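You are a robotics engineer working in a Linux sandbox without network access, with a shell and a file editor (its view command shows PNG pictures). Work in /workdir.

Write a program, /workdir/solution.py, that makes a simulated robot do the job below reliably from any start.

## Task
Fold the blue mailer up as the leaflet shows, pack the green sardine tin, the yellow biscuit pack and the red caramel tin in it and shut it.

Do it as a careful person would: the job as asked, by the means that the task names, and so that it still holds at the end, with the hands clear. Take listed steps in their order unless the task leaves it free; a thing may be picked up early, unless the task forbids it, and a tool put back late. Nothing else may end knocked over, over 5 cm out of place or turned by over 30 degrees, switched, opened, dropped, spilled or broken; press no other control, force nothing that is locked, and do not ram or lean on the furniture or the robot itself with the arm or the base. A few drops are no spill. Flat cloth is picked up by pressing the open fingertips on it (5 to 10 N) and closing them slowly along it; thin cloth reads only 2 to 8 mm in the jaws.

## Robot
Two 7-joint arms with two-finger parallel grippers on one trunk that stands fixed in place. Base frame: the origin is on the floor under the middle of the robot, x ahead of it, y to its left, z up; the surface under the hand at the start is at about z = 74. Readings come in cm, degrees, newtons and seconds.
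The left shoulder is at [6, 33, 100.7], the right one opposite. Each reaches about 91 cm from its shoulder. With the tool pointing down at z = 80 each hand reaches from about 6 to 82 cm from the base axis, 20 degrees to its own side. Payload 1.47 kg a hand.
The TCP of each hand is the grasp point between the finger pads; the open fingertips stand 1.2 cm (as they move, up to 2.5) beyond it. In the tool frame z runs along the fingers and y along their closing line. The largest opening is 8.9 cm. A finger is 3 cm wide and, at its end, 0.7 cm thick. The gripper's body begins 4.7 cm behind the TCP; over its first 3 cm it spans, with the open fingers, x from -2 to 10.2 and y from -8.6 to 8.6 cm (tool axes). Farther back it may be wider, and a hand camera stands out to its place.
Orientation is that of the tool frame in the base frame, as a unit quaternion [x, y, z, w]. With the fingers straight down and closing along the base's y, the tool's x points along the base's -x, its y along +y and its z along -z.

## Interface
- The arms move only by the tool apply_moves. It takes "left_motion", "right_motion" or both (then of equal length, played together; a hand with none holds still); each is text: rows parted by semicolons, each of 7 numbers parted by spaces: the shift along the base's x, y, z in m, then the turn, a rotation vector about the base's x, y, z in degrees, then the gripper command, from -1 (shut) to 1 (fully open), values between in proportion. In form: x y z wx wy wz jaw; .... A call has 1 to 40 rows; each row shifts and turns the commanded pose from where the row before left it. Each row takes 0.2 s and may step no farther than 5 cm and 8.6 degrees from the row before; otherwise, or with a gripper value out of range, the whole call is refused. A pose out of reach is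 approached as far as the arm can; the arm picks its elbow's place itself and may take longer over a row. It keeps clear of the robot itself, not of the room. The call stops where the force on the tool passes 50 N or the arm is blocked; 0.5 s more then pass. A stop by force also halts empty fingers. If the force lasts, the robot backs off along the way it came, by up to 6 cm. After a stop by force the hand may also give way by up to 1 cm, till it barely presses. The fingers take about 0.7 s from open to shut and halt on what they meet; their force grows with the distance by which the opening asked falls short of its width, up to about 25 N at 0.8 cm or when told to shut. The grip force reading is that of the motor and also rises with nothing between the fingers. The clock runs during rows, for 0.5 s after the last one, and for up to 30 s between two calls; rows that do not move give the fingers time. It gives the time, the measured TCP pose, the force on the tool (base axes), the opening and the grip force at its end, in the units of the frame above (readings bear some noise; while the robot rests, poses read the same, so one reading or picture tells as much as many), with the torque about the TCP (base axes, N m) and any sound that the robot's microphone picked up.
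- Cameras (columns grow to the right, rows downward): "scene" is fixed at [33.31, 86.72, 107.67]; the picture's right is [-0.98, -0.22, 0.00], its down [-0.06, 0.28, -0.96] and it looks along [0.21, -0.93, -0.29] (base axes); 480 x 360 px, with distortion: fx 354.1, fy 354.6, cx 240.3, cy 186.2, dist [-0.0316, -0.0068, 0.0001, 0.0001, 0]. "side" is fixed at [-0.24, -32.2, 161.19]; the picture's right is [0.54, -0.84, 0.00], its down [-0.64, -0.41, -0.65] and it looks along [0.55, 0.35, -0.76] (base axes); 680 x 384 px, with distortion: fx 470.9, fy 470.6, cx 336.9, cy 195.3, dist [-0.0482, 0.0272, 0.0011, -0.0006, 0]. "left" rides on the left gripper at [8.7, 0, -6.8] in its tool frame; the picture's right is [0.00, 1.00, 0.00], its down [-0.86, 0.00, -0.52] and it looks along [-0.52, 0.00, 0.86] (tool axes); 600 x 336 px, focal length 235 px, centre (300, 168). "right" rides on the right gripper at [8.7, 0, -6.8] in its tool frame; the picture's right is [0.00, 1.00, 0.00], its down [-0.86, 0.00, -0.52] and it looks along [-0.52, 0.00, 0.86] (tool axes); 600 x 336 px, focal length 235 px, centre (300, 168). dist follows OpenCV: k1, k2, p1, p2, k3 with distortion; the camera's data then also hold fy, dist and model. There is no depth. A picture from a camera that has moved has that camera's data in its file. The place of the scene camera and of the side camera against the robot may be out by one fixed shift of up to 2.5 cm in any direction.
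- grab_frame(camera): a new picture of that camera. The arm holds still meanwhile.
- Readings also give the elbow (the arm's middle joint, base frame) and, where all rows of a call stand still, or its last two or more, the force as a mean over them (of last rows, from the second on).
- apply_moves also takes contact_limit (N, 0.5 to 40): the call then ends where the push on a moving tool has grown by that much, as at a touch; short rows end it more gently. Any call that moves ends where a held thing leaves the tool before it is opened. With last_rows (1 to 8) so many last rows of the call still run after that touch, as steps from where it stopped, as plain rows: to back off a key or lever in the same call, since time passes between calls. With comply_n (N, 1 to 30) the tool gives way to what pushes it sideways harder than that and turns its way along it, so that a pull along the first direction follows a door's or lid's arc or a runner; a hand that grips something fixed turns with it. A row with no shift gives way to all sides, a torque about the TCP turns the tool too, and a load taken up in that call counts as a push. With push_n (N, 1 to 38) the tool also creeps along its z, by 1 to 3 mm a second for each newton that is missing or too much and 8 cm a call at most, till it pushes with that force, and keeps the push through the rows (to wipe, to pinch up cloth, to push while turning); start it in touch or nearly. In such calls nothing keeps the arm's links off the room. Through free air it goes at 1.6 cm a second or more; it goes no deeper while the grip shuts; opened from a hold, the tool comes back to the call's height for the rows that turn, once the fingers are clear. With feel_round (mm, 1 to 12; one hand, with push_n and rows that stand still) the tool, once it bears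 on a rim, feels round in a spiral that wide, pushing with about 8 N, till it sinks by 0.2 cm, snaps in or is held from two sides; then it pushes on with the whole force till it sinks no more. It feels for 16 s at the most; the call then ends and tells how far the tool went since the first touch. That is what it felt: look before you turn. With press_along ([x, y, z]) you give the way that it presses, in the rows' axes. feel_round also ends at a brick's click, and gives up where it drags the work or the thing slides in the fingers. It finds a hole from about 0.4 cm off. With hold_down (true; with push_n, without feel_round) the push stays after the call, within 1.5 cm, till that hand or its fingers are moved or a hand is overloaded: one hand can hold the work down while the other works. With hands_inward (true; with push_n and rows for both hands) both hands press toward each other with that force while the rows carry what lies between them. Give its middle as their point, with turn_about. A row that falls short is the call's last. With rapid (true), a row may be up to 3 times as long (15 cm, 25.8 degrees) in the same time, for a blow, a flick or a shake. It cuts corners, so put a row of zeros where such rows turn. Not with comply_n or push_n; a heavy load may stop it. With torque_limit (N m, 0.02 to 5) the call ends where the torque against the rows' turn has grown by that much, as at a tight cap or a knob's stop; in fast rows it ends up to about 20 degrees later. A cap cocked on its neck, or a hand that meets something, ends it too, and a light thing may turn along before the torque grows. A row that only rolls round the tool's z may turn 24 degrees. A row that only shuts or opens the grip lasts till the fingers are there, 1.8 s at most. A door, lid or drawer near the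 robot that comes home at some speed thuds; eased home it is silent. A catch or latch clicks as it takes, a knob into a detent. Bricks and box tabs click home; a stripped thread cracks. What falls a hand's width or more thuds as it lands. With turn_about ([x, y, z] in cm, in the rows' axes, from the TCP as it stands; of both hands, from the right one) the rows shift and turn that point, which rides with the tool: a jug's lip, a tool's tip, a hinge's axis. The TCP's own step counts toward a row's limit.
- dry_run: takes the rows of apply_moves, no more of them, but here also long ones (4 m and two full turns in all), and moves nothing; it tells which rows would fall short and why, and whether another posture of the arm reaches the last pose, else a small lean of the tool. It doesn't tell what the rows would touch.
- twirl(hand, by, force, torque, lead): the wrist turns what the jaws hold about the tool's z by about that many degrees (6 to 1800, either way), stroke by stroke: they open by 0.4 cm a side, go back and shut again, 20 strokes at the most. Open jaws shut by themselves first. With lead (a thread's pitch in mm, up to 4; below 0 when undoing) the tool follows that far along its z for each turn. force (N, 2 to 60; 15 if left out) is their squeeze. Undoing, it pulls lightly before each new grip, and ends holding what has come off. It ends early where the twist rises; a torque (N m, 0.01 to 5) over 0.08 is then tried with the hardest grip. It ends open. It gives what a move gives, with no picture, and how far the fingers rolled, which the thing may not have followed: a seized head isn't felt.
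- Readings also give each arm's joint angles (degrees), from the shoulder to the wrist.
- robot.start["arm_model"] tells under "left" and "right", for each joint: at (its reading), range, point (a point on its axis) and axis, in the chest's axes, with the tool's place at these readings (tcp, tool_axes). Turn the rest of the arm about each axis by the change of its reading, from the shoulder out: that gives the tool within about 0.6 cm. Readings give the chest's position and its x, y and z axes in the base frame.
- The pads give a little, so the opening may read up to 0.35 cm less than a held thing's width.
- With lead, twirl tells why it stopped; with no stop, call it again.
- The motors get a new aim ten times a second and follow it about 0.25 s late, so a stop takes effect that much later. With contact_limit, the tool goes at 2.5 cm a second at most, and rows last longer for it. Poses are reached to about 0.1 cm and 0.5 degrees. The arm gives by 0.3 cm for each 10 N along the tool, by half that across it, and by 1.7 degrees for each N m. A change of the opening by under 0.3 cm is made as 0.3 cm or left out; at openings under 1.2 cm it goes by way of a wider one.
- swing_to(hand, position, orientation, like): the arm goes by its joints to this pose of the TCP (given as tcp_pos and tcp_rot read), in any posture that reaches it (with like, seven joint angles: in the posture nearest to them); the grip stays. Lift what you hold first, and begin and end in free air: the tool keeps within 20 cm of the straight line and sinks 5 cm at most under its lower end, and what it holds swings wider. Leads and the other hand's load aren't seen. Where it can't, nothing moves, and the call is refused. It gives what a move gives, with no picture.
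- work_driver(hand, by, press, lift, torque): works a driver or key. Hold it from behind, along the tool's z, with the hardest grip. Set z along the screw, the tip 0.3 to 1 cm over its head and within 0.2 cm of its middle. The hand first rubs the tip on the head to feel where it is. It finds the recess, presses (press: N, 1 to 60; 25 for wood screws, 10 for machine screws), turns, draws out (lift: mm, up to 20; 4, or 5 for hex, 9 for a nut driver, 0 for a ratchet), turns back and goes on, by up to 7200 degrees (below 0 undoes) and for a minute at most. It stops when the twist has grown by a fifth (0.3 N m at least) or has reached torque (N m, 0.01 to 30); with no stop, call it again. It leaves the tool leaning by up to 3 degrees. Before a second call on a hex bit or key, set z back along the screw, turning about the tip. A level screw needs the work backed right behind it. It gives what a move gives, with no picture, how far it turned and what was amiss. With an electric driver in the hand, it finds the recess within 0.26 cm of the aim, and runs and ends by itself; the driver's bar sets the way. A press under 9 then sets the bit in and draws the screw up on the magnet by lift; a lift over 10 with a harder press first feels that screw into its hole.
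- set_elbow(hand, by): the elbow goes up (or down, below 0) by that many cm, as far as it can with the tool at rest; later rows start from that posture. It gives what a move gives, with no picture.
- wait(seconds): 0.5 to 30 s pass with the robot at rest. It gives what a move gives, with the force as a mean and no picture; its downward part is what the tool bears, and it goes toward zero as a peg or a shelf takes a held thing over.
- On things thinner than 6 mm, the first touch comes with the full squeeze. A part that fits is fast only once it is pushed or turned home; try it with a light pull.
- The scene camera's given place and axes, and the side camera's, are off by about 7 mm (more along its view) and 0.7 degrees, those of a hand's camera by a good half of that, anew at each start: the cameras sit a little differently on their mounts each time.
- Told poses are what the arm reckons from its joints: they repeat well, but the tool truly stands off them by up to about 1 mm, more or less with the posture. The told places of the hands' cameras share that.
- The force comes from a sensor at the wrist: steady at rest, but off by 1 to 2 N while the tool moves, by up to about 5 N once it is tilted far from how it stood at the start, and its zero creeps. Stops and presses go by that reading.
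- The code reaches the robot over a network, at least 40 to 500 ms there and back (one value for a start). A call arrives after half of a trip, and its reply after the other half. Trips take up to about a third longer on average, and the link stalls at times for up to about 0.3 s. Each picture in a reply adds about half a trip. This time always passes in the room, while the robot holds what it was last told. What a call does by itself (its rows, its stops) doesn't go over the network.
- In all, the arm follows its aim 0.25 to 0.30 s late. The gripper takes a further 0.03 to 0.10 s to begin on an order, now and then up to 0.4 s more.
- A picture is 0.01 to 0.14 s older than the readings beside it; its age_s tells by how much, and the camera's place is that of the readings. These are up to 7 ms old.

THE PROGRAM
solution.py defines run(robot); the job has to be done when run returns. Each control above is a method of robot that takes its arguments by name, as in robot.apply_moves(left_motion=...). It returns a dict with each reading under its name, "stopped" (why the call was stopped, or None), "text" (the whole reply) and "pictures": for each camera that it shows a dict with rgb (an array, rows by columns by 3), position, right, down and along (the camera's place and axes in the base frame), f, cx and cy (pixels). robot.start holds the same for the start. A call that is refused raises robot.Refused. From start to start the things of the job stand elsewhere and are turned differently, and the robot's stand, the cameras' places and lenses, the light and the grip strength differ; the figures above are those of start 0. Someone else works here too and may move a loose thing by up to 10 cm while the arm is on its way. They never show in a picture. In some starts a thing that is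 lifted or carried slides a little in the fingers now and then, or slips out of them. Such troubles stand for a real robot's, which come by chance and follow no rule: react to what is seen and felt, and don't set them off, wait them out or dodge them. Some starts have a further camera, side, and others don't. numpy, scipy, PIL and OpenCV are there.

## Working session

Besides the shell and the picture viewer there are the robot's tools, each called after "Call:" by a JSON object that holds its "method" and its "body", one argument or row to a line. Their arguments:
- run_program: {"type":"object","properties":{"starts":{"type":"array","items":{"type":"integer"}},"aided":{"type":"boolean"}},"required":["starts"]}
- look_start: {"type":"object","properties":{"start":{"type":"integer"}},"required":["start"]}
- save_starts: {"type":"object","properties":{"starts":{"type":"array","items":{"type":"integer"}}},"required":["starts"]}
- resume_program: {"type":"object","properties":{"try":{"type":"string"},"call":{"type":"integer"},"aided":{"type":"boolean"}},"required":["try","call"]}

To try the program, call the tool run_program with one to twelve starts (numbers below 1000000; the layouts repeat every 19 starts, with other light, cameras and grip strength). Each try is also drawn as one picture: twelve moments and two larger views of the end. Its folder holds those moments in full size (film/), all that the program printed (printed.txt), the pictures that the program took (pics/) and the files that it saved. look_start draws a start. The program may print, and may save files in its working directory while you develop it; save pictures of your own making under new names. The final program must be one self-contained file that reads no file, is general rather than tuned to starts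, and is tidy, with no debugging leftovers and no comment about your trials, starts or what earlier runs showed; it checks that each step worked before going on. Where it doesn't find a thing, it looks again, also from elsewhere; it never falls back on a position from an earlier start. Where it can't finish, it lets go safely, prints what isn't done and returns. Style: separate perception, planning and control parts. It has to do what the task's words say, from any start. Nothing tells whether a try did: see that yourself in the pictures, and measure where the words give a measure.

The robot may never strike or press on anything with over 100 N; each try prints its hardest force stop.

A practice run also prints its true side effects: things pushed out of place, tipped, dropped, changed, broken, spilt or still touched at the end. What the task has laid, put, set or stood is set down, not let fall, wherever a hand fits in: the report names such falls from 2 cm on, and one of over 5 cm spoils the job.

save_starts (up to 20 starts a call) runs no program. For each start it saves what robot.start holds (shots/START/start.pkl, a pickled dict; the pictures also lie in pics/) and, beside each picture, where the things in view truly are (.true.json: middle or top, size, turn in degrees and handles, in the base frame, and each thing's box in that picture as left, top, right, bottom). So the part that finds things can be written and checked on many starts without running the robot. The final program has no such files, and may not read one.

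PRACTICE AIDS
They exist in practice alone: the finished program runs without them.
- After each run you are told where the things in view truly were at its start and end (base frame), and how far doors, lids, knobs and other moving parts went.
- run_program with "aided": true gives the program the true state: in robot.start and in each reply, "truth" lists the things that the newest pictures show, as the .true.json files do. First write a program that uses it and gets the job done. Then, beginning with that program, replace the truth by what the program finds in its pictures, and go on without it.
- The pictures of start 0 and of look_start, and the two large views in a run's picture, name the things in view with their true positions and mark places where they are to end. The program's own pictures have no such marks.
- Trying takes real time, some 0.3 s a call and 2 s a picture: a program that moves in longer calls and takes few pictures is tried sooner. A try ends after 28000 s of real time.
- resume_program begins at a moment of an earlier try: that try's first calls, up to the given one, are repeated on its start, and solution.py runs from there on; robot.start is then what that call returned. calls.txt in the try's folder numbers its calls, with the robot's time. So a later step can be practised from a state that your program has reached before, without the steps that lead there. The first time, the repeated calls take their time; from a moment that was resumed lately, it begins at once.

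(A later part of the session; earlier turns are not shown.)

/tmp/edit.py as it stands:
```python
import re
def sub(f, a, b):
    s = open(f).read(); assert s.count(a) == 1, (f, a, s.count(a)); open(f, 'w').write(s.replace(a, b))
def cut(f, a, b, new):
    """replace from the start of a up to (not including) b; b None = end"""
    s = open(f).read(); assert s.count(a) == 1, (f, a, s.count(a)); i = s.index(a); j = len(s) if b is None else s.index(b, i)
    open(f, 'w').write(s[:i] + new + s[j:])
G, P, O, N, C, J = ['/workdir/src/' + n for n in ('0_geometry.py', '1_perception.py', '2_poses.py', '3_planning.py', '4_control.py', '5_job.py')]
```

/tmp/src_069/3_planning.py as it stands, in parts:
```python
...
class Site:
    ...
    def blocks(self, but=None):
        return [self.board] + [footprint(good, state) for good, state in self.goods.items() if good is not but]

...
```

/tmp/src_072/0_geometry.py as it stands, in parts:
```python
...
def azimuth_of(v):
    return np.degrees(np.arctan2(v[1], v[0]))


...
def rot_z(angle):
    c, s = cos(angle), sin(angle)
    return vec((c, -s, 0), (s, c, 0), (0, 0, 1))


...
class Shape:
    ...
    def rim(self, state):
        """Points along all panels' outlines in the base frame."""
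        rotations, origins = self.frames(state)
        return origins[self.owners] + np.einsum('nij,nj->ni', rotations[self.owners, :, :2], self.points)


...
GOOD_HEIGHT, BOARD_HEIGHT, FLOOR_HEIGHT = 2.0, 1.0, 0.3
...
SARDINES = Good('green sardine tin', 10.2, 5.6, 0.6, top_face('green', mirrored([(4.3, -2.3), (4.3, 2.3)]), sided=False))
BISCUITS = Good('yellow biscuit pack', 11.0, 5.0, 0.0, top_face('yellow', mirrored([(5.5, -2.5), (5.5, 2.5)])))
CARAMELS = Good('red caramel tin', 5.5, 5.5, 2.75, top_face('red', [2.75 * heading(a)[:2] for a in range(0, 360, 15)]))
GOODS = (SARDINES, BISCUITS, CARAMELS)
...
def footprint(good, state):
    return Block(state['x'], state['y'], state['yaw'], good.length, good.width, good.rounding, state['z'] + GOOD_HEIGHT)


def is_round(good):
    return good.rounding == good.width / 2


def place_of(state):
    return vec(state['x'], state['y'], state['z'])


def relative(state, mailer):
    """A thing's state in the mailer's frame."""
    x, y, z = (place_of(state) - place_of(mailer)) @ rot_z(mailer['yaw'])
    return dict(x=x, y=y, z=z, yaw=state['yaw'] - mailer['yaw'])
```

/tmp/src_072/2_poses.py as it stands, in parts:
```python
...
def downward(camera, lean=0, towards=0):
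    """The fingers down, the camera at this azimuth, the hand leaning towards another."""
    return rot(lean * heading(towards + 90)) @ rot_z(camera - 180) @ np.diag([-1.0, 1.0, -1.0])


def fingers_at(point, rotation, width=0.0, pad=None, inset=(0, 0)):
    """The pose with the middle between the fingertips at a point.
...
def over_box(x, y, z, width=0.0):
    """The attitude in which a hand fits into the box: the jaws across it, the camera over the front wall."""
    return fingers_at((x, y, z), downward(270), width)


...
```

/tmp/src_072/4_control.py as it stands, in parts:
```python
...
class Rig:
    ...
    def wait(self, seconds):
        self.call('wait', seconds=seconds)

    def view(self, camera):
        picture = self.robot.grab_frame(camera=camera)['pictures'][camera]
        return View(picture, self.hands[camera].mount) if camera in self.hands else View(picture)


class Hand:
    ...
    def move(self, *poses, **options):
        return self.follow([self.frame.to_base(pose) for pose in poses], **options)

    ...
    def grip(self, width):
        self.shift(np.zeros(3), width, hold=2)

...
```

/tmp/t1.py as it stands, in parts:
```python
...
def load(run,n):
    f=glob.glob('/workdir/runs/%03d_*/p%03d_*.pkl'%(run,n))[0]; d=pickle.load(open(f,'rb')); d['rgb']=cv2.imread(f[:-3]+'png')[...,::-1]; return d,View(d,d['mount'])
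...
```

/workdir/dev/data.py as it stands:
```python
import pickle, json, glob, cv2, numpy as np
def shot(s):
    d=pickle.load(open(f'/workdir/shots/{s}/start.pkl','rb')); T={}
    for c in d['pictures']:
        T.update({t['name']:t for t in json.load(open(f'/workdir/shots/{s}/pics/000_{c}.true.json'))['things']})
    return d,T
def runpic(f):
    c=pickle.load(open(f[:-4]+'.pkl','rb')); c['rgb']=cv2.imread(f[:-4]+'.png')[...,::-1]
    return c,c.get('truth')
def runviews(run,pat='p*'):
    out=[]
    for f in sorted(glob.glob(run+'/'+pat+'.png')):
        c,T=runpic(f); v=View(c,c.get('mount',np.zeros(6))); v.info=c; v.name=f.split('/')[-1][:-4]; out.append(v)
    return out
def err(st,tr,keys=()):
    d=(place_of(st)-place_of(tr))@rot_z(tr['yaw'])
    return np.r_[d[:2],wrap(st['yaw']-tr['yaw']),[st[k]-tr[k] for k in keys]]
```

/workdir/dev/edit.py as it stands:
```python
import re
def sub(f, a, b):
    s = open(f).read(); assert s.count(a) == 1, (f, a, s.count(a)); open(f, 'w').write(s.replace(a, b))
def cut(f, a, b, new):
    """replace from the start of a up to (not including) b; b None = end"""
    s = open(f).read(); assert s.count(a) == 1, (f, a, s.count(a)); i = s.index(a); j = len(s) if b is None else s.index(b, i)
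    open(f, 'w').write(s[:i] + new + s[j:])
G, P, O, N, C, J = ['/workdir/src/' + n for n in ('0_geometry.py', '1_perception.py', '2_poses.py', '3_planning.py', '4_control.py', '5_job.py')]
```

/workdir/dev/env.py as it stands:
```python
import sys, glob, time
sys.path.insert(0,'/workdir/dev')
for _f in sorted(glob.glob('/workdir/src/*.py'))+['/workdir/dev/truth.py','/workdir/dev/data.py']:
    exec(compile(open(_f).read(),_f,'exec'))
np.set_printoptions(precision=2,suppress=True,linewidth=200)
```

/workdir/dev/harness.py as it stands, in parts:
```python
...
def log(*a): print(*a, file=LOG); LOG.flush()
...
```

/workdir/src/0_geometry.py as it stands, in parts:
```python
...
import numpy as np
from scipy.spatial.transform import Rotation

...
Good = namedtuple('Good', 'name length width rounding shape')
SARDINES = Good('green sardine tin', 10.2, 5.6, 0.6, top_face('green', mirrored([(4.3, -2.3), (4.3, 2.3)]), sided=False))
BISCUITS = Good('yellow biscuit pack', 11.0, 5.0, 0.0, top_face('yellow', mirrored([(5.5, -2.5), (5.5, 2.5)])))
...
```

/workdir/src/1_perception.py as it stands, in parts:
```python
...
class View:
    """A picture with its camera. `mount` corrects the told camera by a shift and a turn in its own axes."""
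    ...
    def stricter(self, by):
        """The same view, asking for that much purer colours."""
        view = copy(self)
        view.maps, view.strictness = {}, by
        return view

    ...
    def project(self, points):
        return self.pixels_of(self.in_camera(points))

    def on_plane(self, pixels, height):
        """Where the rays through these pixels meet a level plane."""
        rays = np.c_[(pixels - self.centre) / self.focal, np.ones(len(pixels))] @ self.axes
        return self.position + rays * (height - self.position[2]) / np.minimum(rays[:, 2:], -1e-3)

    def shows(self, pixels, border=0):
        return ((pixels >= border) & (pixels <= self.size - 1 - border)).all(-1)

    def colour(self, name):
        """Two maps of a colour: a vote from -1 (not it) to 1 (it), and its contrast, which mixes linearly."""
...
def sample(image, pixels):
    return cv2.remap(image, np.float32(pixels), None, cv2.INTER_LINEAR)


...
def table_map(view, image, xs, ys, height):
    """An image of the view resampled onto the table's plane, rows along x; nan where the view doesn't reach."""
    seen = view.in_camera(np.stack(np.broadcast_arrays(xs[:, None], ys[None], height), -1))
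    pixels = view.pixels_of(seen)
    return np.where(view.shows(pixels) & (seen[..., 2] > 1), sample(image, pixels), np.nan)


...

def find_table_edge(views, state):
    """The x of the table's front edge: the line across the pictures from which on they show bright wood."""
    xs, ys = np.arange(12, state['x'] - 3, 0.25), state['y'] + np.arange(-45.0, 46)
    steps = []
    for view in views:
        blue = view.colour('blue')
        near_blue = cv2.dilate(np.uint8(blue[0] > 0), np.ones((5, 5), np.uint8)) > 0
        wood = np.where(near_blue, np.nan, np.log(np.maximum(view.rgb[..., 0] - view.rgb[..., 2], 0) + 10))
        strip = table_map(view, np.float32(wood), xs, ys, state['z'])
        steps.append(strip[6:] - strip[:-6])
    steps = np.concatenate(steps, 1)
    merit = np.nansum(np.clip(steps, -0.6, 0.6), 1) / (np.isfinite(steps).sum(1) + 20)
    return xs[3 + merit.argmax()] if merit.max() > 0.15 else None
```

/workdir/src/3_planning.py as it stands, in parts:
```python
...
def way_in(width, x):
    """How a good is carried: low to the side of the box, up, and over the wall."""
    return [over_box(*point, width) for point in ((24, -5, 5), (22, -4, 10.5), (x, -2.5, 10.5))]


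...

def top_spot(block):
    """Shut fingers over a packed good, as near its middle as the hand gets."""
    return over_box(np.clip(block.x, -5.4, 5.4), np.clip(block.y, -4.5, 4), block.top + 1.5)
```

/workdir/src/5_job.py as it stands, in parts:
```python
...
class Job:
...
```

```bash
cd /workdir; ./V 073_start20 260 372 130 | grep -v 'fit#\|look_i\|pack r' | cut -c1-120 | head -90
```

```text
==== pack_sardine_tin at #260 t=668 real=1279
#262 approa r:(27.6,13.3,10.9) f(0,0,0) q[25,21,0,105,0,54,106]
#263 approa r:(27.6,13.3,12.0) f(0,0,0) w8.61
 good#264 bis err(-.04,.25,.00) -0
 good#264 car err(.07,.90,.00) 0
 good#264 sar err(-.23,.10,-1.00) -1
 good#264 sar err(-.74,-.53,.00) -0
#265 approa r:(26.8,12.4,4.2) f(0,0,0) w7.60
 good#266 bis err(.21,.44,.00) -2
 good#266 car MISS
 good#266 sar err(.03,.08,.00) -0
#267 approa r:(27.6,12.9,4.3) f(0,0,0) w7.60
 good#268 bis err(.14,.36,.00) -0
 good#268 car MISS
 good#268 sar err(.01,.09,.00) -1
#269 approa r:(27.6,13.1,4.3) f(0,0,0) w7.60
#270 pick r:(27.6,13.1,1.0) f(0,0,1) w7.60 | !! r13 TOUCH
#271 pick r:(27.6,13.0,1.7) f(0,0,-1) w5.61
#272 pick r:(27.6,13.0,5.1) f(0,0,-1) w5.61 | sar(27.6,13.1,5.7) y14 t0 
#273 pick r:(26.0,-10.1,5.0) f(0,0,-1) w5.61 | sar(26.0,-10.2,5.6) y90 t0 
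#274 pick r:(24.1,-5.0,5.1) f(0,0,-1) w5.61 | sar(24.0,-5.2,5.6) y90 t0 
#276 set_do r:(2.0,-2.7,10.6) f(0,1,-1) w5.61 | lt=79 sar(1.9,-2.9,11.1) y90 t0 
#277 set_do r:(2.0,-2.7,10.5) f(0,0,-1) w5.61
 good#278 sar err(-.04,.39,-.26) -0
#279 set_do r:(2.0,.0,10.6) f(0,0,-1) w5.61 | sar(1.9,-.1,11.1) y90 t0 
#280 set_do r:(1.9,.1,3.9) f(0,0,-1) w5.61 | lo=90 li=100 sar(1.9,-.1,4.4) y90 t0 
#281 set_do r:(1.9,.1,.7) f(1,0,1) w5.61 | lfe=90 lbe=90 sar(1.9,-.1,1.3) y90 t0 !! r12 TOUCH
#282 set_do r:(2.0,.1,.9) f(0,0,0) w6.24
 good#285 sar err(.01,.19,.00) 1
#286 push_a r:(-2.5,.1,3.8) f(0,0,0) w0.00
#287 push_a r:(-2.5,.1,1.0) f(0,0,0) w0.00
#288 push_a r:(2.7,.1,1.0) f(0,0,0) w0.00 | sar(6.8,-.1,1.3) y89 t0 
#289 push_a r:(2.2,.1,1.0) f(0,0,0) w0.00
 good#292 sar err(.01,.24,.00) -1
==== pack_biscuit_pack at #295 t=738 real=1378
#297 approa r:(29.9,4.2,11.1) f(0,0,0) q[21,5,7,127,-1,48,-70]
#298 approa r:(29.9,4.2,12.0) f(0,0,0) w8.08
 good#299 car err(-.11,.22,.00) 0
 good#299 bis err(-.04,.22,.00) 0
#300 approa r:(29.8,4.0,4.3) f(0,0,0) w7.08
 good#301 car err(-.11,.20,.00) 0
 good#301 bis err(.06,.20,.00) -0
#302 approa r:(29.9,4.0,4.4) f(0,0,0) w7.08
#303 pick r:(29.9,4.1,1.0) f(0,0,1) w7.08 | !! r13 TOUCH
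#304 pick r:(29.9,4.0,1.7) f(0,0,-1) w4.87
#305 pick r:(29.8,4.0,5.1) f(0,0,-1) w4.87 | bis(29.8,4.0,5.6) y14 t0 
#306 pick r:(24.0,-5.0,5.0) f(0,0,-1) w4.87 | bis(23.9,-5.0,5.6) y90 t0 
#308 set_do r:(-1.9,-2.6,10.5) f(0,0,-1) w4.87 | bis(-1.9,-2.6,11.1) y90 t0 
#309 set_do r:(-1.8,-2.6,10.5) f(0,0,-1) w4.87
 good#310 bis err(.00,.80,-.28) -0
#311 set_do r:(-1.8,-.5,10.4) f(0,0,-1) w4.87 | bis(-1.9,-.6,11.0) y91 t0 
#312 set_do r:(-1.8,-.4,3.8) f(0,0,0) w4.87 | bis(-2.0,-.5,4.4) y91 t0 
#313 set_do r:(-1.9,-.4,.7) f(0,0,0) w4.87 | bis(-2.0,-.5,1.3) y91 t0 !! r12 TOUCH
#314 set_do r:(-1.9,-.5,.9) f(0,0,0) w5.65
 good#317 sar err(.06,.24,.00) -0
 good#317 bis err(.04,.23,.00) -1
#318 push_a r:(2.2,-.2,3.8) f(0,0,0) w0.00
#319 push_a r:(2.3,-.2,.9) f(0,0,0) w0.00
#320 push_a r:(-3.3,-.2,1.0) f(0,0,0) w0.00 | bis(-7.1,-.5,1.3) y90 t0 
#321 push_a r:(-2.8,-.1,1.0) f(0,0,0) w0.00
 good#324 sar err(.01,.23,.00) -0
 good#324 bis err(.13,.22,.00) -0
==== pack_caramel_tin at #327 t=794 real=1458
#329 approa r:(32.1,-4.9,11.0) f(0,0,0) q[33,-10,0,144,0,46,-147]
#330 approa r:(32.0,-4.9,12.0) f(0,0,0) w8.48
 good#331 car err(-.00,.17,.00) 0
#332 approa r:(32.1,-4.9,4.3) f(0,0,0) w7.56
 good#333 car err(-.05,.14,.00) 0
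#334 approa r:(32.1,-4.9,4.3) f(0,0,0) w7.56
#335 pick r:(32.0,-4.9,1.0) f(0,0,0) w7.56 | !! r13 TOUCH
#336 pick r:(32.1,-5.0,1.7) f(0,0,-1) w5.40
#337 pick r:(32.1,-5.0,5.1) f(0,0,-1) w5.40 | car(32.1,-5.0,5.7) y14 t0 
#338 pick r:(24.0,-5.0,5.1) f(0,0,-1) w5.40 | car(24.0,-5.1,5.7) y8 t0 
#340 set_do r:(-.2,-2.5,10.6) f(0,0,-1) w5.40 | car(-.3,-2.6,11.2) y8 t0 
#341 set_do r:(-.2,-2.5,10.6) f(0,0,-1) w5.40
 good#342 car err(-.09,.72,-.34) 0
#343 set_do r:(-.2,-.2,10.5) f(0,0,-1) w5.40 | car(-.3,-.3,11.2) y8 t0 
#344 set_do r:(-.2,-.3,3.8) f(0,0,0) w5.40 | car(-.3,-.4,4.5) y8 t0 
#345 set_do r:(-.3,-.3,.6) f(0,0,2) w5.40 | car(-.3,-.3,1.3) y8 t0 
#346 set_do r:(-.2,-.3,.7) f(0,0,0) w6.09
 good#349 sar err(.05,.21,.00) -1
 good#349 bis err(.10,.17,.00) -0
 good#349 car err(.01,.13,.00) 0
#350 draw_i r:(5.4,.0,3.9) f(0,0,0) w0.00
#351 draw_i r:(5.5,.1,2.2) f(0,1,0) w0.00 | !! r8 TOUCH
#352 draw_i r:(3.8,.2,2.2) f(2,0,5) w0.00 | sar(5.6,-.1,1.3) y83 t0 
 good#355 sar err(.09,.24,.00) -0
 good#355 bis err(.12,.20,.00) -0
 good#355 car err(.02,.13,.00) 0
#356 draw_i r:(-5.2,-.4,3.6) f(0,0,0) w0.00
```

```bash
cd /workdir; grep -c "make_room" runs/072_*/log.txt | grep -v ':0'; grep -H "left the tool" runs/06[89]_*/log.txt runs/072_*/log.txt | grep -E "pick|set_down" | cut -c6-200; ./V 072_start31 322 395 140 | grep -E "pick|set_do|draw_i|make_r" | cut -c1-125 | head -40
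```

```text
069_start22/log.txt:#331 pick:1722 r:(34.9,-1.5,5.0) f(1,0,0) w4.92 | car(37.0,.5,2.0) y159 t0 !! stopped in row 5 (right hand): the held thing left the tool
069_start24/log.txt:#271 set_down:1738 r:(13.0,-3.3,10.5) f(0,-0,0) w5.15 | sar(17.2,-4.2,1.0) y78 t0 !! heard: thud / stopped in row 9 (right hand): the held thing left the tool
069_start24/log.txt:#310 set_down:1738 r:(10.8,-3.1,10.5) f(0,-1,0) w5.07 | sar(15.0,-3.4,1.0) y92 t0 !! heard: thud / stopped in row 10 (right hand): the held thing left the tool
#330 pick r:(30.0,10.8,1.0) f(1,0,1) w7.53 | !! r13 TOUCH
#331 pick r:(30.1,10.7,1.7) f(1,0,0) w5.45 | car(30.1,10.6,2.4) y89 t0 
#332 pick r:(30.1,10.7,5.0) f(1,0,0) w5.45 | car(30.1,10.6,5.7) y89 t0 
#333 pick r:(24.0,-5.1,5.0) f(1,0,0) w5.45 | car(24.0,-5.2,5.8) y84 t0 
#335 set_do r:(-.2,-2.6,10.6) f(0,0,1) w5.45 | car(-.1,-2.7,11.3) y84 t1 
#336 set_do r:(-.0,-2.6,10.5) f(1,0,0) w5.45
#338 set_do r:(-.0,-.4,10.6) f(1,0,0) w5.45 | car(-.0,-.4,11.3) y83 t0 
#339 set_do r:(-.1,-.5,3.8) f(1,0,1) w5.45 | car(-.0,-.6,4.5) y84 t0 
#340 set_do r:(-.1,-.5,.6) f(0,0,1) w5.45 | car(-.1,-.6,1.3) y84 t0 !! r12 TOUCH
#341 set_do r:(-.1,-.5,.9) f(1,0,1) w6.12 | sar(7.3,-.1,1.3) y90 t0 
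#345 draw_i r:(5.4,.4,3.8) f(1,0,1) w0.00
#346 draw_i r:(5.4,.4,2.3) f(0,0,2) w0.00 | !! r7 TOUCH
#347 draw_i r:(3.7,.5,2.3) f(3,0,6) w0.00 | ri=95 sar(5.3,.3,1.3) y90 t0 
#351 draw_i r:(-5.2,.0,3.7) f(1,0,1) w0.00
#352 draw_i r:(-5.3,.0,2.3) f(0,0,2) w0.00 | !! r7 TOUCH
#353 draw_i r:(-4.0,.0,2.3) f(1,-1,6) w0.00 | bis(-6.4,-.1,2.5) y90 t34 
#357 draw_i r:(-5.1,.1,3.6) f(0,0,1) w0.00
#358 draw_i r:(-5.1,.1,2.3) f(1,0,2) w0.00 | !! r7 TOUCH
#359 draw_i r:(-3.7,.1,2.2) f(2,-1,5) w0.00 | B=89 bis(-6.2,-.1,2.7) y90 t42 
#363 draw_i r:(-5.3,.2,3.8) f(0,0,1) w0.00
#364 draw_i r:(-5.3,.2,2.3) f(1,0,2) w0.00 | !! r8 TOUCH
#365 draw_i r:(-3.6,.1,2.0) f(0,0,1) w0.00 | bis(-7.1,-.1,2.2) y90 t22 
#369 draw_i r:(-5.4,.1,3.8) f(1,0,0) w0.00
#370 draw_i r:(-5.4,.2,2.3) f(1,0,2) w0.00 | !! r7 TOUCH
#371 draw_i r:(-3.7,.1,2.1) f(2,-1,4) w0.00 | bis(-6.4,-.2,2.7) y90 t41 
#375 draw_i r:(-5.3,.1,3.7) f(1,0,0) w0.00
#376 draw_i r:(-5.3,.2,2.3) f(1,0,1) w0.00 | !! r7 TOUCH
#377 draw_i r:(-3.6,.1,1.9) f(0,0,1) w0.00
#381 draw_i r:(-5.4,.3,3.8) f(0,0,1) w0.00
#382 draw_i r:(-5.4,.3,2.3) f(1,0,1) w0.00 | !! r8 TOUCH
#383 draw_i r:(-3.8,.3,2.3) f(1,-1,6) w0.00 | bis(-6.5,.0,2.2) y90 t24 
#387 draw_i r:(-5.3,.2,3.6) f(0,0,1) w0.00
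#388 draw_i r:(-5.4,.1,2.3) f(0,0,1) w0.00 | !! r7 TOUCH
#389 draw_i r:(-4.7,.2,2.3) f(-2,0,4) w0.00
```

```bash
cd /workdir; python3 - <<'E'
exec(open('/workdir/dev/edit.py').read())
cut(N,"def top_spot(",'    return over_box(np.clip(block.x','''def top_spot(block):
    """Shut fingers over a packed good, as near its middle as the hand gets by leaning away from the side wall."""
    x = np.clip(block.x, -6.8, 6.8)
    lean = np.interp(x, (-6.8, -5.4, 5.4, 6.8), (15, 0, 0, -15))
    return fingers_at((x, np.clip(block.y, -4.5, 4), block.top + 1.5), downward(270, lean))
''')
s=open(N).read(); i=s.index("    return over_box(np.clip(block.x"); open(N,'w').write(s[:i])
E
tail -8 src/3_planning.py; cat > dev/extra.py <<'E'
DROPS = {SARDINES: [10.5], BISCUITS: [8.5], CARAMELS: [5]}
_set_down = Job.set_down
def set_down(job, good):
    if DROPS[good]:
        x = DROPS[good].pop(0); w = good.width - 0.5
        job.right.move(*way_in(w, x), step=2.5); job.right.grip(w + 1.6); job.rig.wait(1); job.right.grip(w); log('DROPPED', x)
    _set_down(job, good)
Job.set_down = set_down
E
./B fold_lid_flaps 072_start32 pack_sardine_tin
```

```text
    return [over_box(at, block.y, z) for at, z in ((start, 3.8), (start, 1.0), (end, 1.0))]


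def top_spot(block):
    """Shut fingers over a packed good, as near its middle as the hand gets by leaning away from the side wall."""
    x = np.clip(block.x, -6.8, 6.8)
    lean = np.interp(x, (-6.8, -5.4, 5.4, 6.8), (15, 0, 0, -15))
    return fingers_at((x, np.clip(block.y, -4.5, 4), block.top + 1.5), downward(270, lean))
runs/072_start32
==== pack_sardine_tin at #258 t=591 real=1387
```

Call:
{"method": "resume_program", "body": {
  "try": "072_start32",
  "call": 258,
  "aided": true
}}

```text
start 32: the program ran to its end; ended at 825 s after 133 calls; force stops 0; side effects: gm sardines was dropped, not set down; green sardine tin was let fall 6 cm into its place; picture: runs/074_start32/film.png
truly, at the start (base frame, cm): blue mailer middle [39.9, 15.7, 74.1], turned -86.0 degrees; green sardine tin middle [55.2, -25.9, 76.0], turned 120.0 degrees; blue mailer inside top [40.3, 15.7, 74.3], turned -86.0 degrees; yellow biscuit pack middle [47.0, -30.7, 76.0], turned 120.0 degrees; red caramel tin middle [38.9, -35.3, 76.0], turned 120.0 degrees; blue mailer right back ear middle [51.1, 2.9, 74.1], turned to 0.0 degrees (shut 90.0, open 0.0); blue mailer right outer wall middle [40.9, 1.1, 74.1], turned to 0.0 degrees (shut 90.0, open 0.0); blue mailer right wall top middle [41.2, -3.0, 74.1], turned to 0.0 degrees (shut 90.0, open 0.0); blue mailer back wall middle [50.3, 16.4, 74.1], turned to -0.0 degrees (shut 90.0, open 0.0); blue mailer right inner wall middle [41.5, -7.0, 74.1], turned to 0.0 degrees (shut 90.0, open 0.0); blue mailer right lid wing middle [61.4, 4.6, 74.1], turned to 0.0 degrees (shut 90.0, open 0.0); blue mailer right front ear middle [30.6, 1.5, 74.1], turned to -0.0 degrees (shut 90.0, open 0.0); goods board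 middle [46.5, -30.9, 74.5], turned 120.0 degrees; blue mailer lid middle [60.5, 17.1, 74.1], turned to -0.0 degrees (shut 90.0, open 0.0); blue mailer front wall middle [29.5, 14.9, 74.1], turned to 0.0 degrees (shut 90.0, open 0.0); blue mailer left back ear middle [49.2, 29.8, 74.1], turned to 0.0 degrees (shut 90.0, open 0.0)
truly, at the end (base frame, cm): 
truly, parts that move: blue mailer right back ear turns from 90 (shut) to 0 (open) degrees: 0 at the start, -5.1 to 147.5 on the way, 89.6 at the end; blue mailer right outer wall turns from 90 (shut) to 0 (open) degrees: 0 at the start, 0 to 90.4 on the way, 89.6 at the end; blue mailer right wall top turns from 90 (shut) to 0 (open) degrees: 0 at the start, -1.2 to 88 on the way, 86.8 at the end; blue mailer back wall turns from 90 (shut) to 0 (open) degrees: -0 at the start, -0 to 89.2 on the way, 89.2 at the end; blue mailer right inner wall turns from 90 (shut) to 0 (open) degrees: 0 at the start, 0 to 137.4 on the way, 92.7 at the end; blue mailer right lid wing turns from 90 (shut) to 0 (open) degrees: 0 at the start, -0.1 to 0 on the way, -0.1 at the end; blue mailer right front ear turns from 90 (shut) to 0 (open) degrees: -0 at the start, -3.6 to 150.7 on the way, 89.6 at the end; blue mailer lid turns from 90 (shut) to 0 (open) degrees: -0 at the start, -8.9 to 14 on the way, -1 at the end
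Setback: the green sardine tin cannot be found.
Setback: the green sardine tin cannot be found.
Setback: the green sardine tin cannot be found.
Setback: the green sardine tin cannot be found.
Not done: pack sardine tin, pack biscuit pack, pack caramel tin, fold lid flaps, shut lid
```

```bash
cd /workdir; ./V 074_start32 270 290 150 | head -22; ls runs/074_start32/p2[78]*png; python3 - <<'E'
import cv2, numpy as np, glob
fs=sorted(glob.glob('runs/074_start32/p2[789]*_right.png'))
ims=[cv2.imread(f) for f in fs[1:5]]
cv2.imwrite('/tmp/m.png', np.vstack([np.hstack(ims[i:i+2]) for i in (0,2)])); print(fs[1:5])
E
```

```text
#270 pack r:(10.6,-2.5,10.5) f(1,0,-1) w5.60 | sar(10.6,-2.4,11.1) y89 t0 
#271 pack r:(10.6,-2.5,10.8) f(1,0,0) w6.75
#272 pack
#273 pack r:(10.6,-2.5,10.5) f(1,0,0) w5.15
DROPPED 10.5
 fit#274 0.94 n82 (0.1s)
#275 set_do r:(2.1,-2.5,10.5) f(1,0,0) w5.15
#276 set_do r:(2.1,-2.5,10.5) f(1,0,0) w5.15
 fit#277 0.88 n103 (0.1s)
#278 look_i r:(1.9,-2.5,10.5) f(1,0,0) w5.15
#279 look_i r:(.1,1.0,6.0) f(1,0,0) w0.00
 fit#280 0.96 n87 (0.1s)
#281 pack r:(.1,1.0,13.0) f(1,0,0) w0.00
#282 pack r:(26.0,-10.0,21.9) f(1,0,0) w0.00
#283 pack r:(26.1,-10.1,21.9) f(1,0,0) w0.00
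#284 search r:(24.0,-9.9,22.8) f(1,0,0) q[45,-12,0,126,0,66,-130]
#286 search r:(26.0,-4.0,24.8) f(1,0,0) q[33,-8,4,118,1,70,132]
#288 search r:(45.9,-5.9,25.8) f(1,0,0) q[13,-32,0,137,0,75,-152]
#290 search r:(54.8,6.0,25.8) f(1,0,1) q[-2,-11,-2,119,0,72,-104]
runs/074_start32/p274_right.png
runs/074_start32/p277_right.png
runs/074_start32/p280_right.png
runs/074_start32/p285_right.png
runs/074_start32/p287_right.png
runs/074_start32/p289_right.png
['runs/074_start32/p277_right.png', 'runs/074_start32/p280_right.png', 'runs/074_start32/p285_right.png', 'runs/074_start32/p287_right.png']
```

View /tmp/m.png

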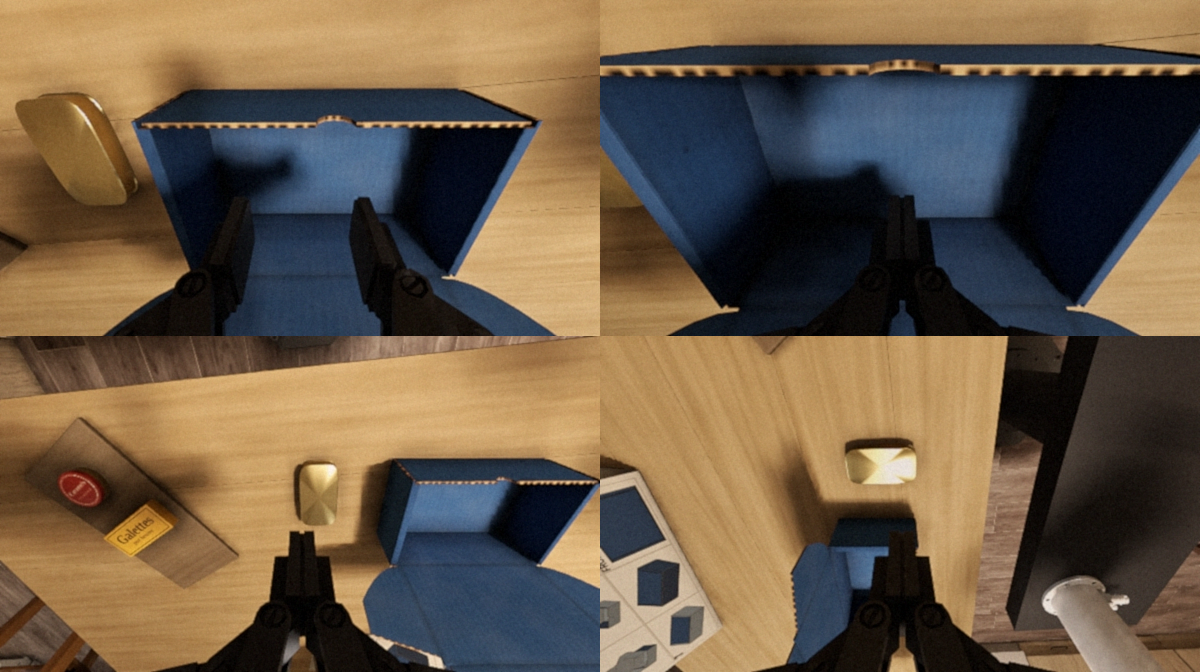

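```bash
cd /workdir; cat > /tmp/a.py <<'E'
exec(open('/workdir/dev/env.py').read())
rows=[]
for n in (277,285,287):
    f='/workdir/runs/074_start32/p%d_right.pkl'%n; d=pickle.load(open(f,'rb')); v=View(runpic(f)[0],d['mount']); m=d['mailer']
    g=np.arange(-9,9,0.1); P=place_of(m)+np.stack(np.broadcast_arrays(18+g[None],-2.5-g[:,None],2.0),-1)@rot_z(m['yaw']).T
    px=v.project(P); row=[np.uint8(sample(v.rgb,px)[...,::-1])]
    for s in (0,-0.07,0.035,-0.13):
        row.append(cv2.cvtColor(np.uint8(127*(sample(v.stricter(s).colour('yellow')[0],px)+1)),cv2.COLOR_GRAY2BGR))
    rows.append(np.hstack(row))
cv2.imwrite('/tmp/m.png',np.vstack(rows))
E
python3 /tmp/a.py
```

```text
(no output)
```

View /tmp/m.png

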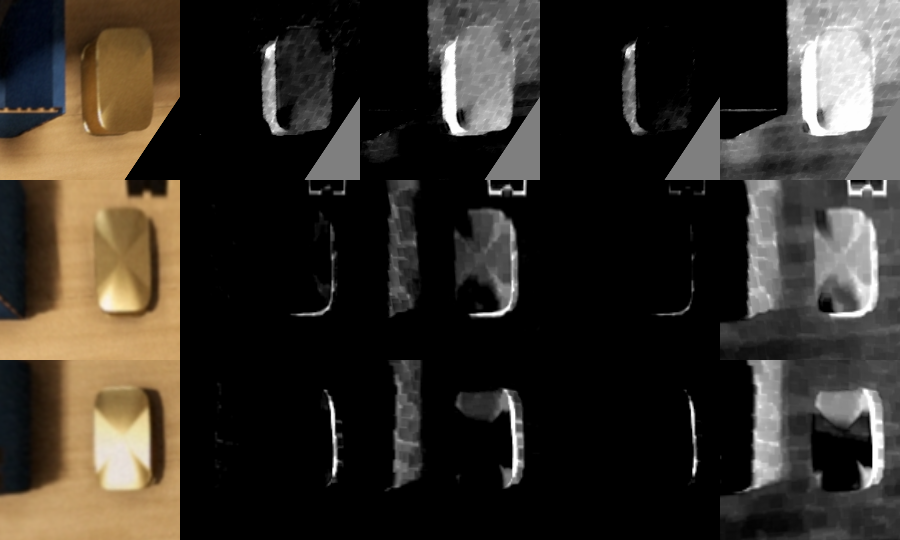

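```bash
cd /workdir; python3 - <<'E'
exec(open('/workdir/dev/edit.py').read())
sub(G,"from scipy.spatial","from scipy.signal import fftconvolve\nfrom scipy.spatial")
sub(G,"10.2, 5.6, 0.6, top_face","10.2, 5.6, 1.2, top_face")
sub(P,"def find_table_edge(",'''def grain(image):
    """An image's slopes as complex numbers of twice their direction, so that rising and falling edges are alike."""
    along_rows, along_columns = np.gradient(image)
    return (along_rows + 1j * along_columns) ** 2


def find_outline(good, view, height, taken):
    """Searches a view for the bare outline of a good that lies upside down, away from the taken blocks."""
    step = 0.2
    xs, ys = view.on_plane(view.centre[None], height)[0, :2, None] + step * np.arange(-125, 126)
    grid = np.stack(np.meshgrid(xs, ys, indexing='ij'), -1)
    edges = np.nan_to_num(sum(grain(table_map(view, np.log(channel + 30), xs, ys, height + GOOD_HEIGHT))
                              for channel in cv2.split(view.rgb)))
    edges /= abs(edges) + EDGE_SOFT
    free = np.all([block.distance(grid) > 0 for block in taken], 0)
    best, best_match = None, EDGE_LEAST
    for yaw in range(0, 1 if is_round(good) else 180, 3):
        distance = footprint(good, dict(x=xs.mean(), y=ys.mean(), z=height, yaw=yaw)).distance(grid[90:-90, 90:-90])
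        ring = abs(distance) < step
        matches = free * fftconvolve(edges, ring * grain(distance / step).conj(), 'same').real / ring.sum()
        if matches.max() > best_match:
            x, y = grid.reshape(-1, 2)[matches.argmax()]
            best, best_match = dict(x=x, y=y, z=height, yaw=yaw, match=matches.max()), matches.max()
    return best


def find_table_edge(''')
E
cat > /tmp/a.py <<'E'
exec(open('/workdir/dev/env.py').read())
EDGE_LEAST=0
import random; random.seed(1)
fs=[f for f in sorted(glob.glob('/workdir/runs/072_*/p[23]*_right.pkl')) if pickle.load(open(f,'rb'))['by'].split(':')[0] in ('approach','search_goods','look_inside')]
fs=random.sample(fs,24)
for EDGE_SOFT in (0.001,0.004,0.015):
    out=[]
    for n in (277,285,287):
        f='/workdir/runs/074_start32/p%d_right.pkl'%n; d=pickle.load(open(f,'rb')); v=View(runpic(f)[0],d['mount']); m=d['mailer']
        t0=time.time(); s=find_outline(SARDINES,v,74,[]); r=relative(s,m); out.append('(%.1f %.1f %.0f) %.2f'%(r['x'],r['y'],r['yaw']%180,s['match']))
    print(EDGE_SOFT,out,'%.1fs'%(time.time()-t0))
    for g in (SARDINES,CARAMELS):
        false=[];true=[]
        for f in fs:
            d=pickle.load(open(f,'rb')); v=View(runpic(f)[0],d['mount'])
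            T={h:dict(x=t['centre'][0],y=t['centre'][1],z=t['centre'][2]-1,yaw=t['yaw']) for h in GOODS for t in [d['truth'][h.name]]}
            false.append(find_outline(g,v,74,[footprint(h,T[h]) for h in GOODS])['match'])
            if v.shows(v.project(g.shape.rim(T[g]))).all():
                s=find_outline(g,v,T[g]['z'],[footprint(h,T[h]) for h in GOODS if h is not g]); true.append(s['match']*(1 if np.hypot(s['x']-T[g]['x'],s['y']-T[g]['y'])<0.8 else -1))
        print('  ',g.name[:3],'false',np.sort(false)[-5:],'true',np.sort(true))
E
python3 /tmp/a.py
```

```text
0.001 ['(21.5 -1.5 89) 0.75', '(21.2 -1.3 92) 0.74', '(21.2 -1.6 92) 0.73'] 0.7s
   gre false [0.64 0.64 0.67 0.68 0.9 ] true [-0.84 -0.61 -0.6  -0.54  0.64  0.69  0.7   0.71  0.74  0.74  0.75  0.78  0.79  0.79  0.8   0.8   0.8   0.81  0.81  0.84  0.89]
   red false [0.45 0.46 0.46 0.46 0.46] true [0.71 0.74 0.75 0.79 0.79 0.8  0.81 0.83 0.87 0.89 0.89 0.9  0.93 0.94 0.94]
0.004 ['(21.5 -1.5 89) 0.69', '(21.2 -1.3 92) 0.67', '(21.2 -1.6 92) 0.68'] 0.5s
   gre false [0.6  0.6  0.6  0.66 0.85] true [-0.8  -0.52 -0.51 -0.5  -0.47  0.57  0.65  0.66  0.68  0.69  0.72  0.74  0.74  0.75  0.76  0.76  0.77  0.77  0.78  0.78  0.86]
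   red false [0.39 0.39 0.4  0.41 0.44] true [0.69 0.73 0.74 0.77 0.77 0.78 0.78 0.79 0.86 0.86 0.86 0.88 0.88 0.89 0.89]
0.015 ['(21.5 -1.5 89) 0.57', '(21.2 -1.5 92) 0.55', '(21.2 -1.6 92) 0.59'] 0.5s
   gre false [0.52 0.53 0.55 0.62 0.71] true [-0.68 -0.47 -0.39 -0.39 -0.37 -0.36  0.54  0.56  0.56  0.59  0.64  0.64  0.65  0.65  0.66  0.66  0.66  0.66  0.69  0.72  0.81]
   red false [0.32 0.33 0.34 0.38 0.42] true [0.66 0.67 0.69 0.69 0.71 0.71 0.75 0.75 0.76 0.76 0.76 0.76 0.78 0.82 0.85]
```

```bash
cd /workdir; python3 - <<'E'
exec(open('/workdir/dev/edit.py').read())
cut(P,"    for yaw in range(0, 1 if is_round(good) else 180, 3):","        if matches.max() > best_match:",'''    for yaw in range(0, 1 if is_round(good) else 180, 4):
        distance = footprint(good, dict(x=xs.mean(), y=ys.mean(), z=height, yaw=yaw)).distance(grid[90:-90, 90:-90])
        facing = np.round((azimuth_of(np.gradient(distance)) - yaw) / 90) % 4
        sides = [(abs(distance) < step) & (facing == side) for side in range(4)]
        matches = [fftconvolve(edges, side * grain(distance / step).conj(), 'same').real / side.sum() for side in sides]
        matches = free * (np.min(matches, 0) + np.mean(matches, 0)) / 2
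''')
E
sed -i 's/(0.001,0.004,0.015)/(0.001,0.004)/; s/\[footprint(h,T\[h\]) for h in GOODS\])/[footprint(h,T[h]) for h in GOODS]+[Block(50+np.max(MAILER.rim(d["mailer"])[:,0])*0+72,0,0,100,300,0,0)])/' /tmp/a.py; python3 /tmp/a.py
```

```text
0.001 ['(21.3 -1.5 91) 0.71', '(21.4 -1.3 95) 0.63', '(21.2 -1.6 95) 0.63'] 1.3s
   gre false [0.53 0.54 0.54 0.57 0.88] true [-0.77 -0.55 -0.54 -0.46  0.58  0.61  0.63  0.69  0.7   0.71  0.71  0.72  0.73  0.75  0.76  0.77  0.78  0.78  0.78  0.8   0.84]
   red false [0.35 0.36 0.4  0.42 0.43] true [0.48 0.65 0.67 0.69 0.72 0.74 0.78 0.81 0.81 0.84 0.85 0.88 0.92 0.92 0.93]
0.004 ['(21.3 -1.5 91) 0.65', '(21.4 -1.5 95) 0.57', '(21.2 -1.6 95) 0.58'] 1.3s
   gre false [0.45 0.46 0.47 0.48 0.83] true [-0.74 -0.47 -0.44 -0.39  0.44  0.51  0.56  0.62  0.63  0.66  0.68  0.69  0.7   0.7   0.72  0.72  0.73  0.74  0.74  0.75  0.82]
   red false [0.29 0.3  0.31 0.31 0.34] true [0.5  0.62 0.65 0.67 0.71 0.72 0.74 0.76 0.79 0.8  0.84 0.84 0.85 0.86 0.87]
```

```bash
cd /workdir; cat > /tmp/b.py <<'E'
exec(open('/workdir/dev/env.py').read())
EDGE_LEAST=0; EDGE_SOFT=0.004
import random; random.seed(1)
fs=[f for f in sorted(glob.glob('/workdir/runs/072_*/p[23]*_right.pkl')) if pickle.load(open(f,'rb'))['by'].split(':')[0] in ('approach','search_goods','look_inside')]
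for f in random.sample(fs,24):
    d=pickle.load(open(f,'rb')); v=View(runpic(f)[0],d['mount'])
    T={h:dict(x=t['centre'][0],y=t['centre'][1],z=t['centre'][2]-1,yaw=t['yaw']) for h in GOODS for t in [d['truth'][h.name]]}
    s=find_outline(SARDINES,v,74,[footprint(h,T[h]) for h in GOODS])
    if s['match']>0.5: print(f,s,T[SARDINES],d['fresh'][:3])
E
python3 /tmp/b.py; sed -n '/^def grain/,/^def find_table_edge/p' src/1_perception.py
```

```text
/workdir/runs/072_start32/p280_right.pkl {'x': np.float64(47.25262577036188), 'y': np.float64(22.87892241181654), 'z': 74, 'yaw': 176, 'match': np.float64(0.8336624369361305)} {'x': 47.0, 'y': 17.1, 'z': 74.3, 'yaw': 175.0} ['blue mailer', 'green sardine tin', 'blue mailer inside']
def grain(image):
    """An image's slopes as complex numbers of twice their direction, so that rising and falling edges are alike."""
    along_rows, along_columns = np.gradient(image)
    return (along_rows + 1j * along_columns) ** 2


def find_outline(good, view, height, taken):
    """Searches a view for the bare outline of a good that lies upside down, away from the taken blocks."""
    step = 0.2
    xs, ys = view.on_plane(view.centre[None], height)[0, :2, None] + step * np.arange(-125, 126)
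    grid = np.stack(np.meshgrid(xs, ys, indexing='ij'), -1)
    edges = np.nan_to_num(sum(grain(table_map(view, np.log(channel + 30), xs, ys, height + GOOD_HEIGHT))
                              for channel in cv2.split(view.rgb)))
    edges /= abs(edges) + EDGE_SOFT
    free = np.all([block.distance(grid) > 0 for block in taken], 0)
    best, best_match = None, EDGE_LEAST
    for yaw in range(0, 1 if is_round(good) else 180, 4):
        distance = footprint(good, dict(x=xs.mean(), y=ys.mean(), z=height, yaw=yaw)).distance(grid[90:-90, 90:-90])
        facing = np.round((azimuth_of(np.gradient(distance)) - yaw) / 90) % 4
        sides = [(abs(distance) < step) & (facing == side) for side in range(4)]
        matches = [fftconvolve(edges, side * grain(distance / step).conj(), 'same').real / side.sum() for side in sides]
        matches = free * (np.min(matches, 0) + np.mean(matches, 0)) / 2
        if matches.max() > best_match:
            x, y = grid.reshape(-1, 2)[matches.argmax()]
            best, best_match = dict(x=x, y=y, z=height, yaw=yaw, match=matches.max()), matches.max()
    return best


def find_table_edge(views, state):
```

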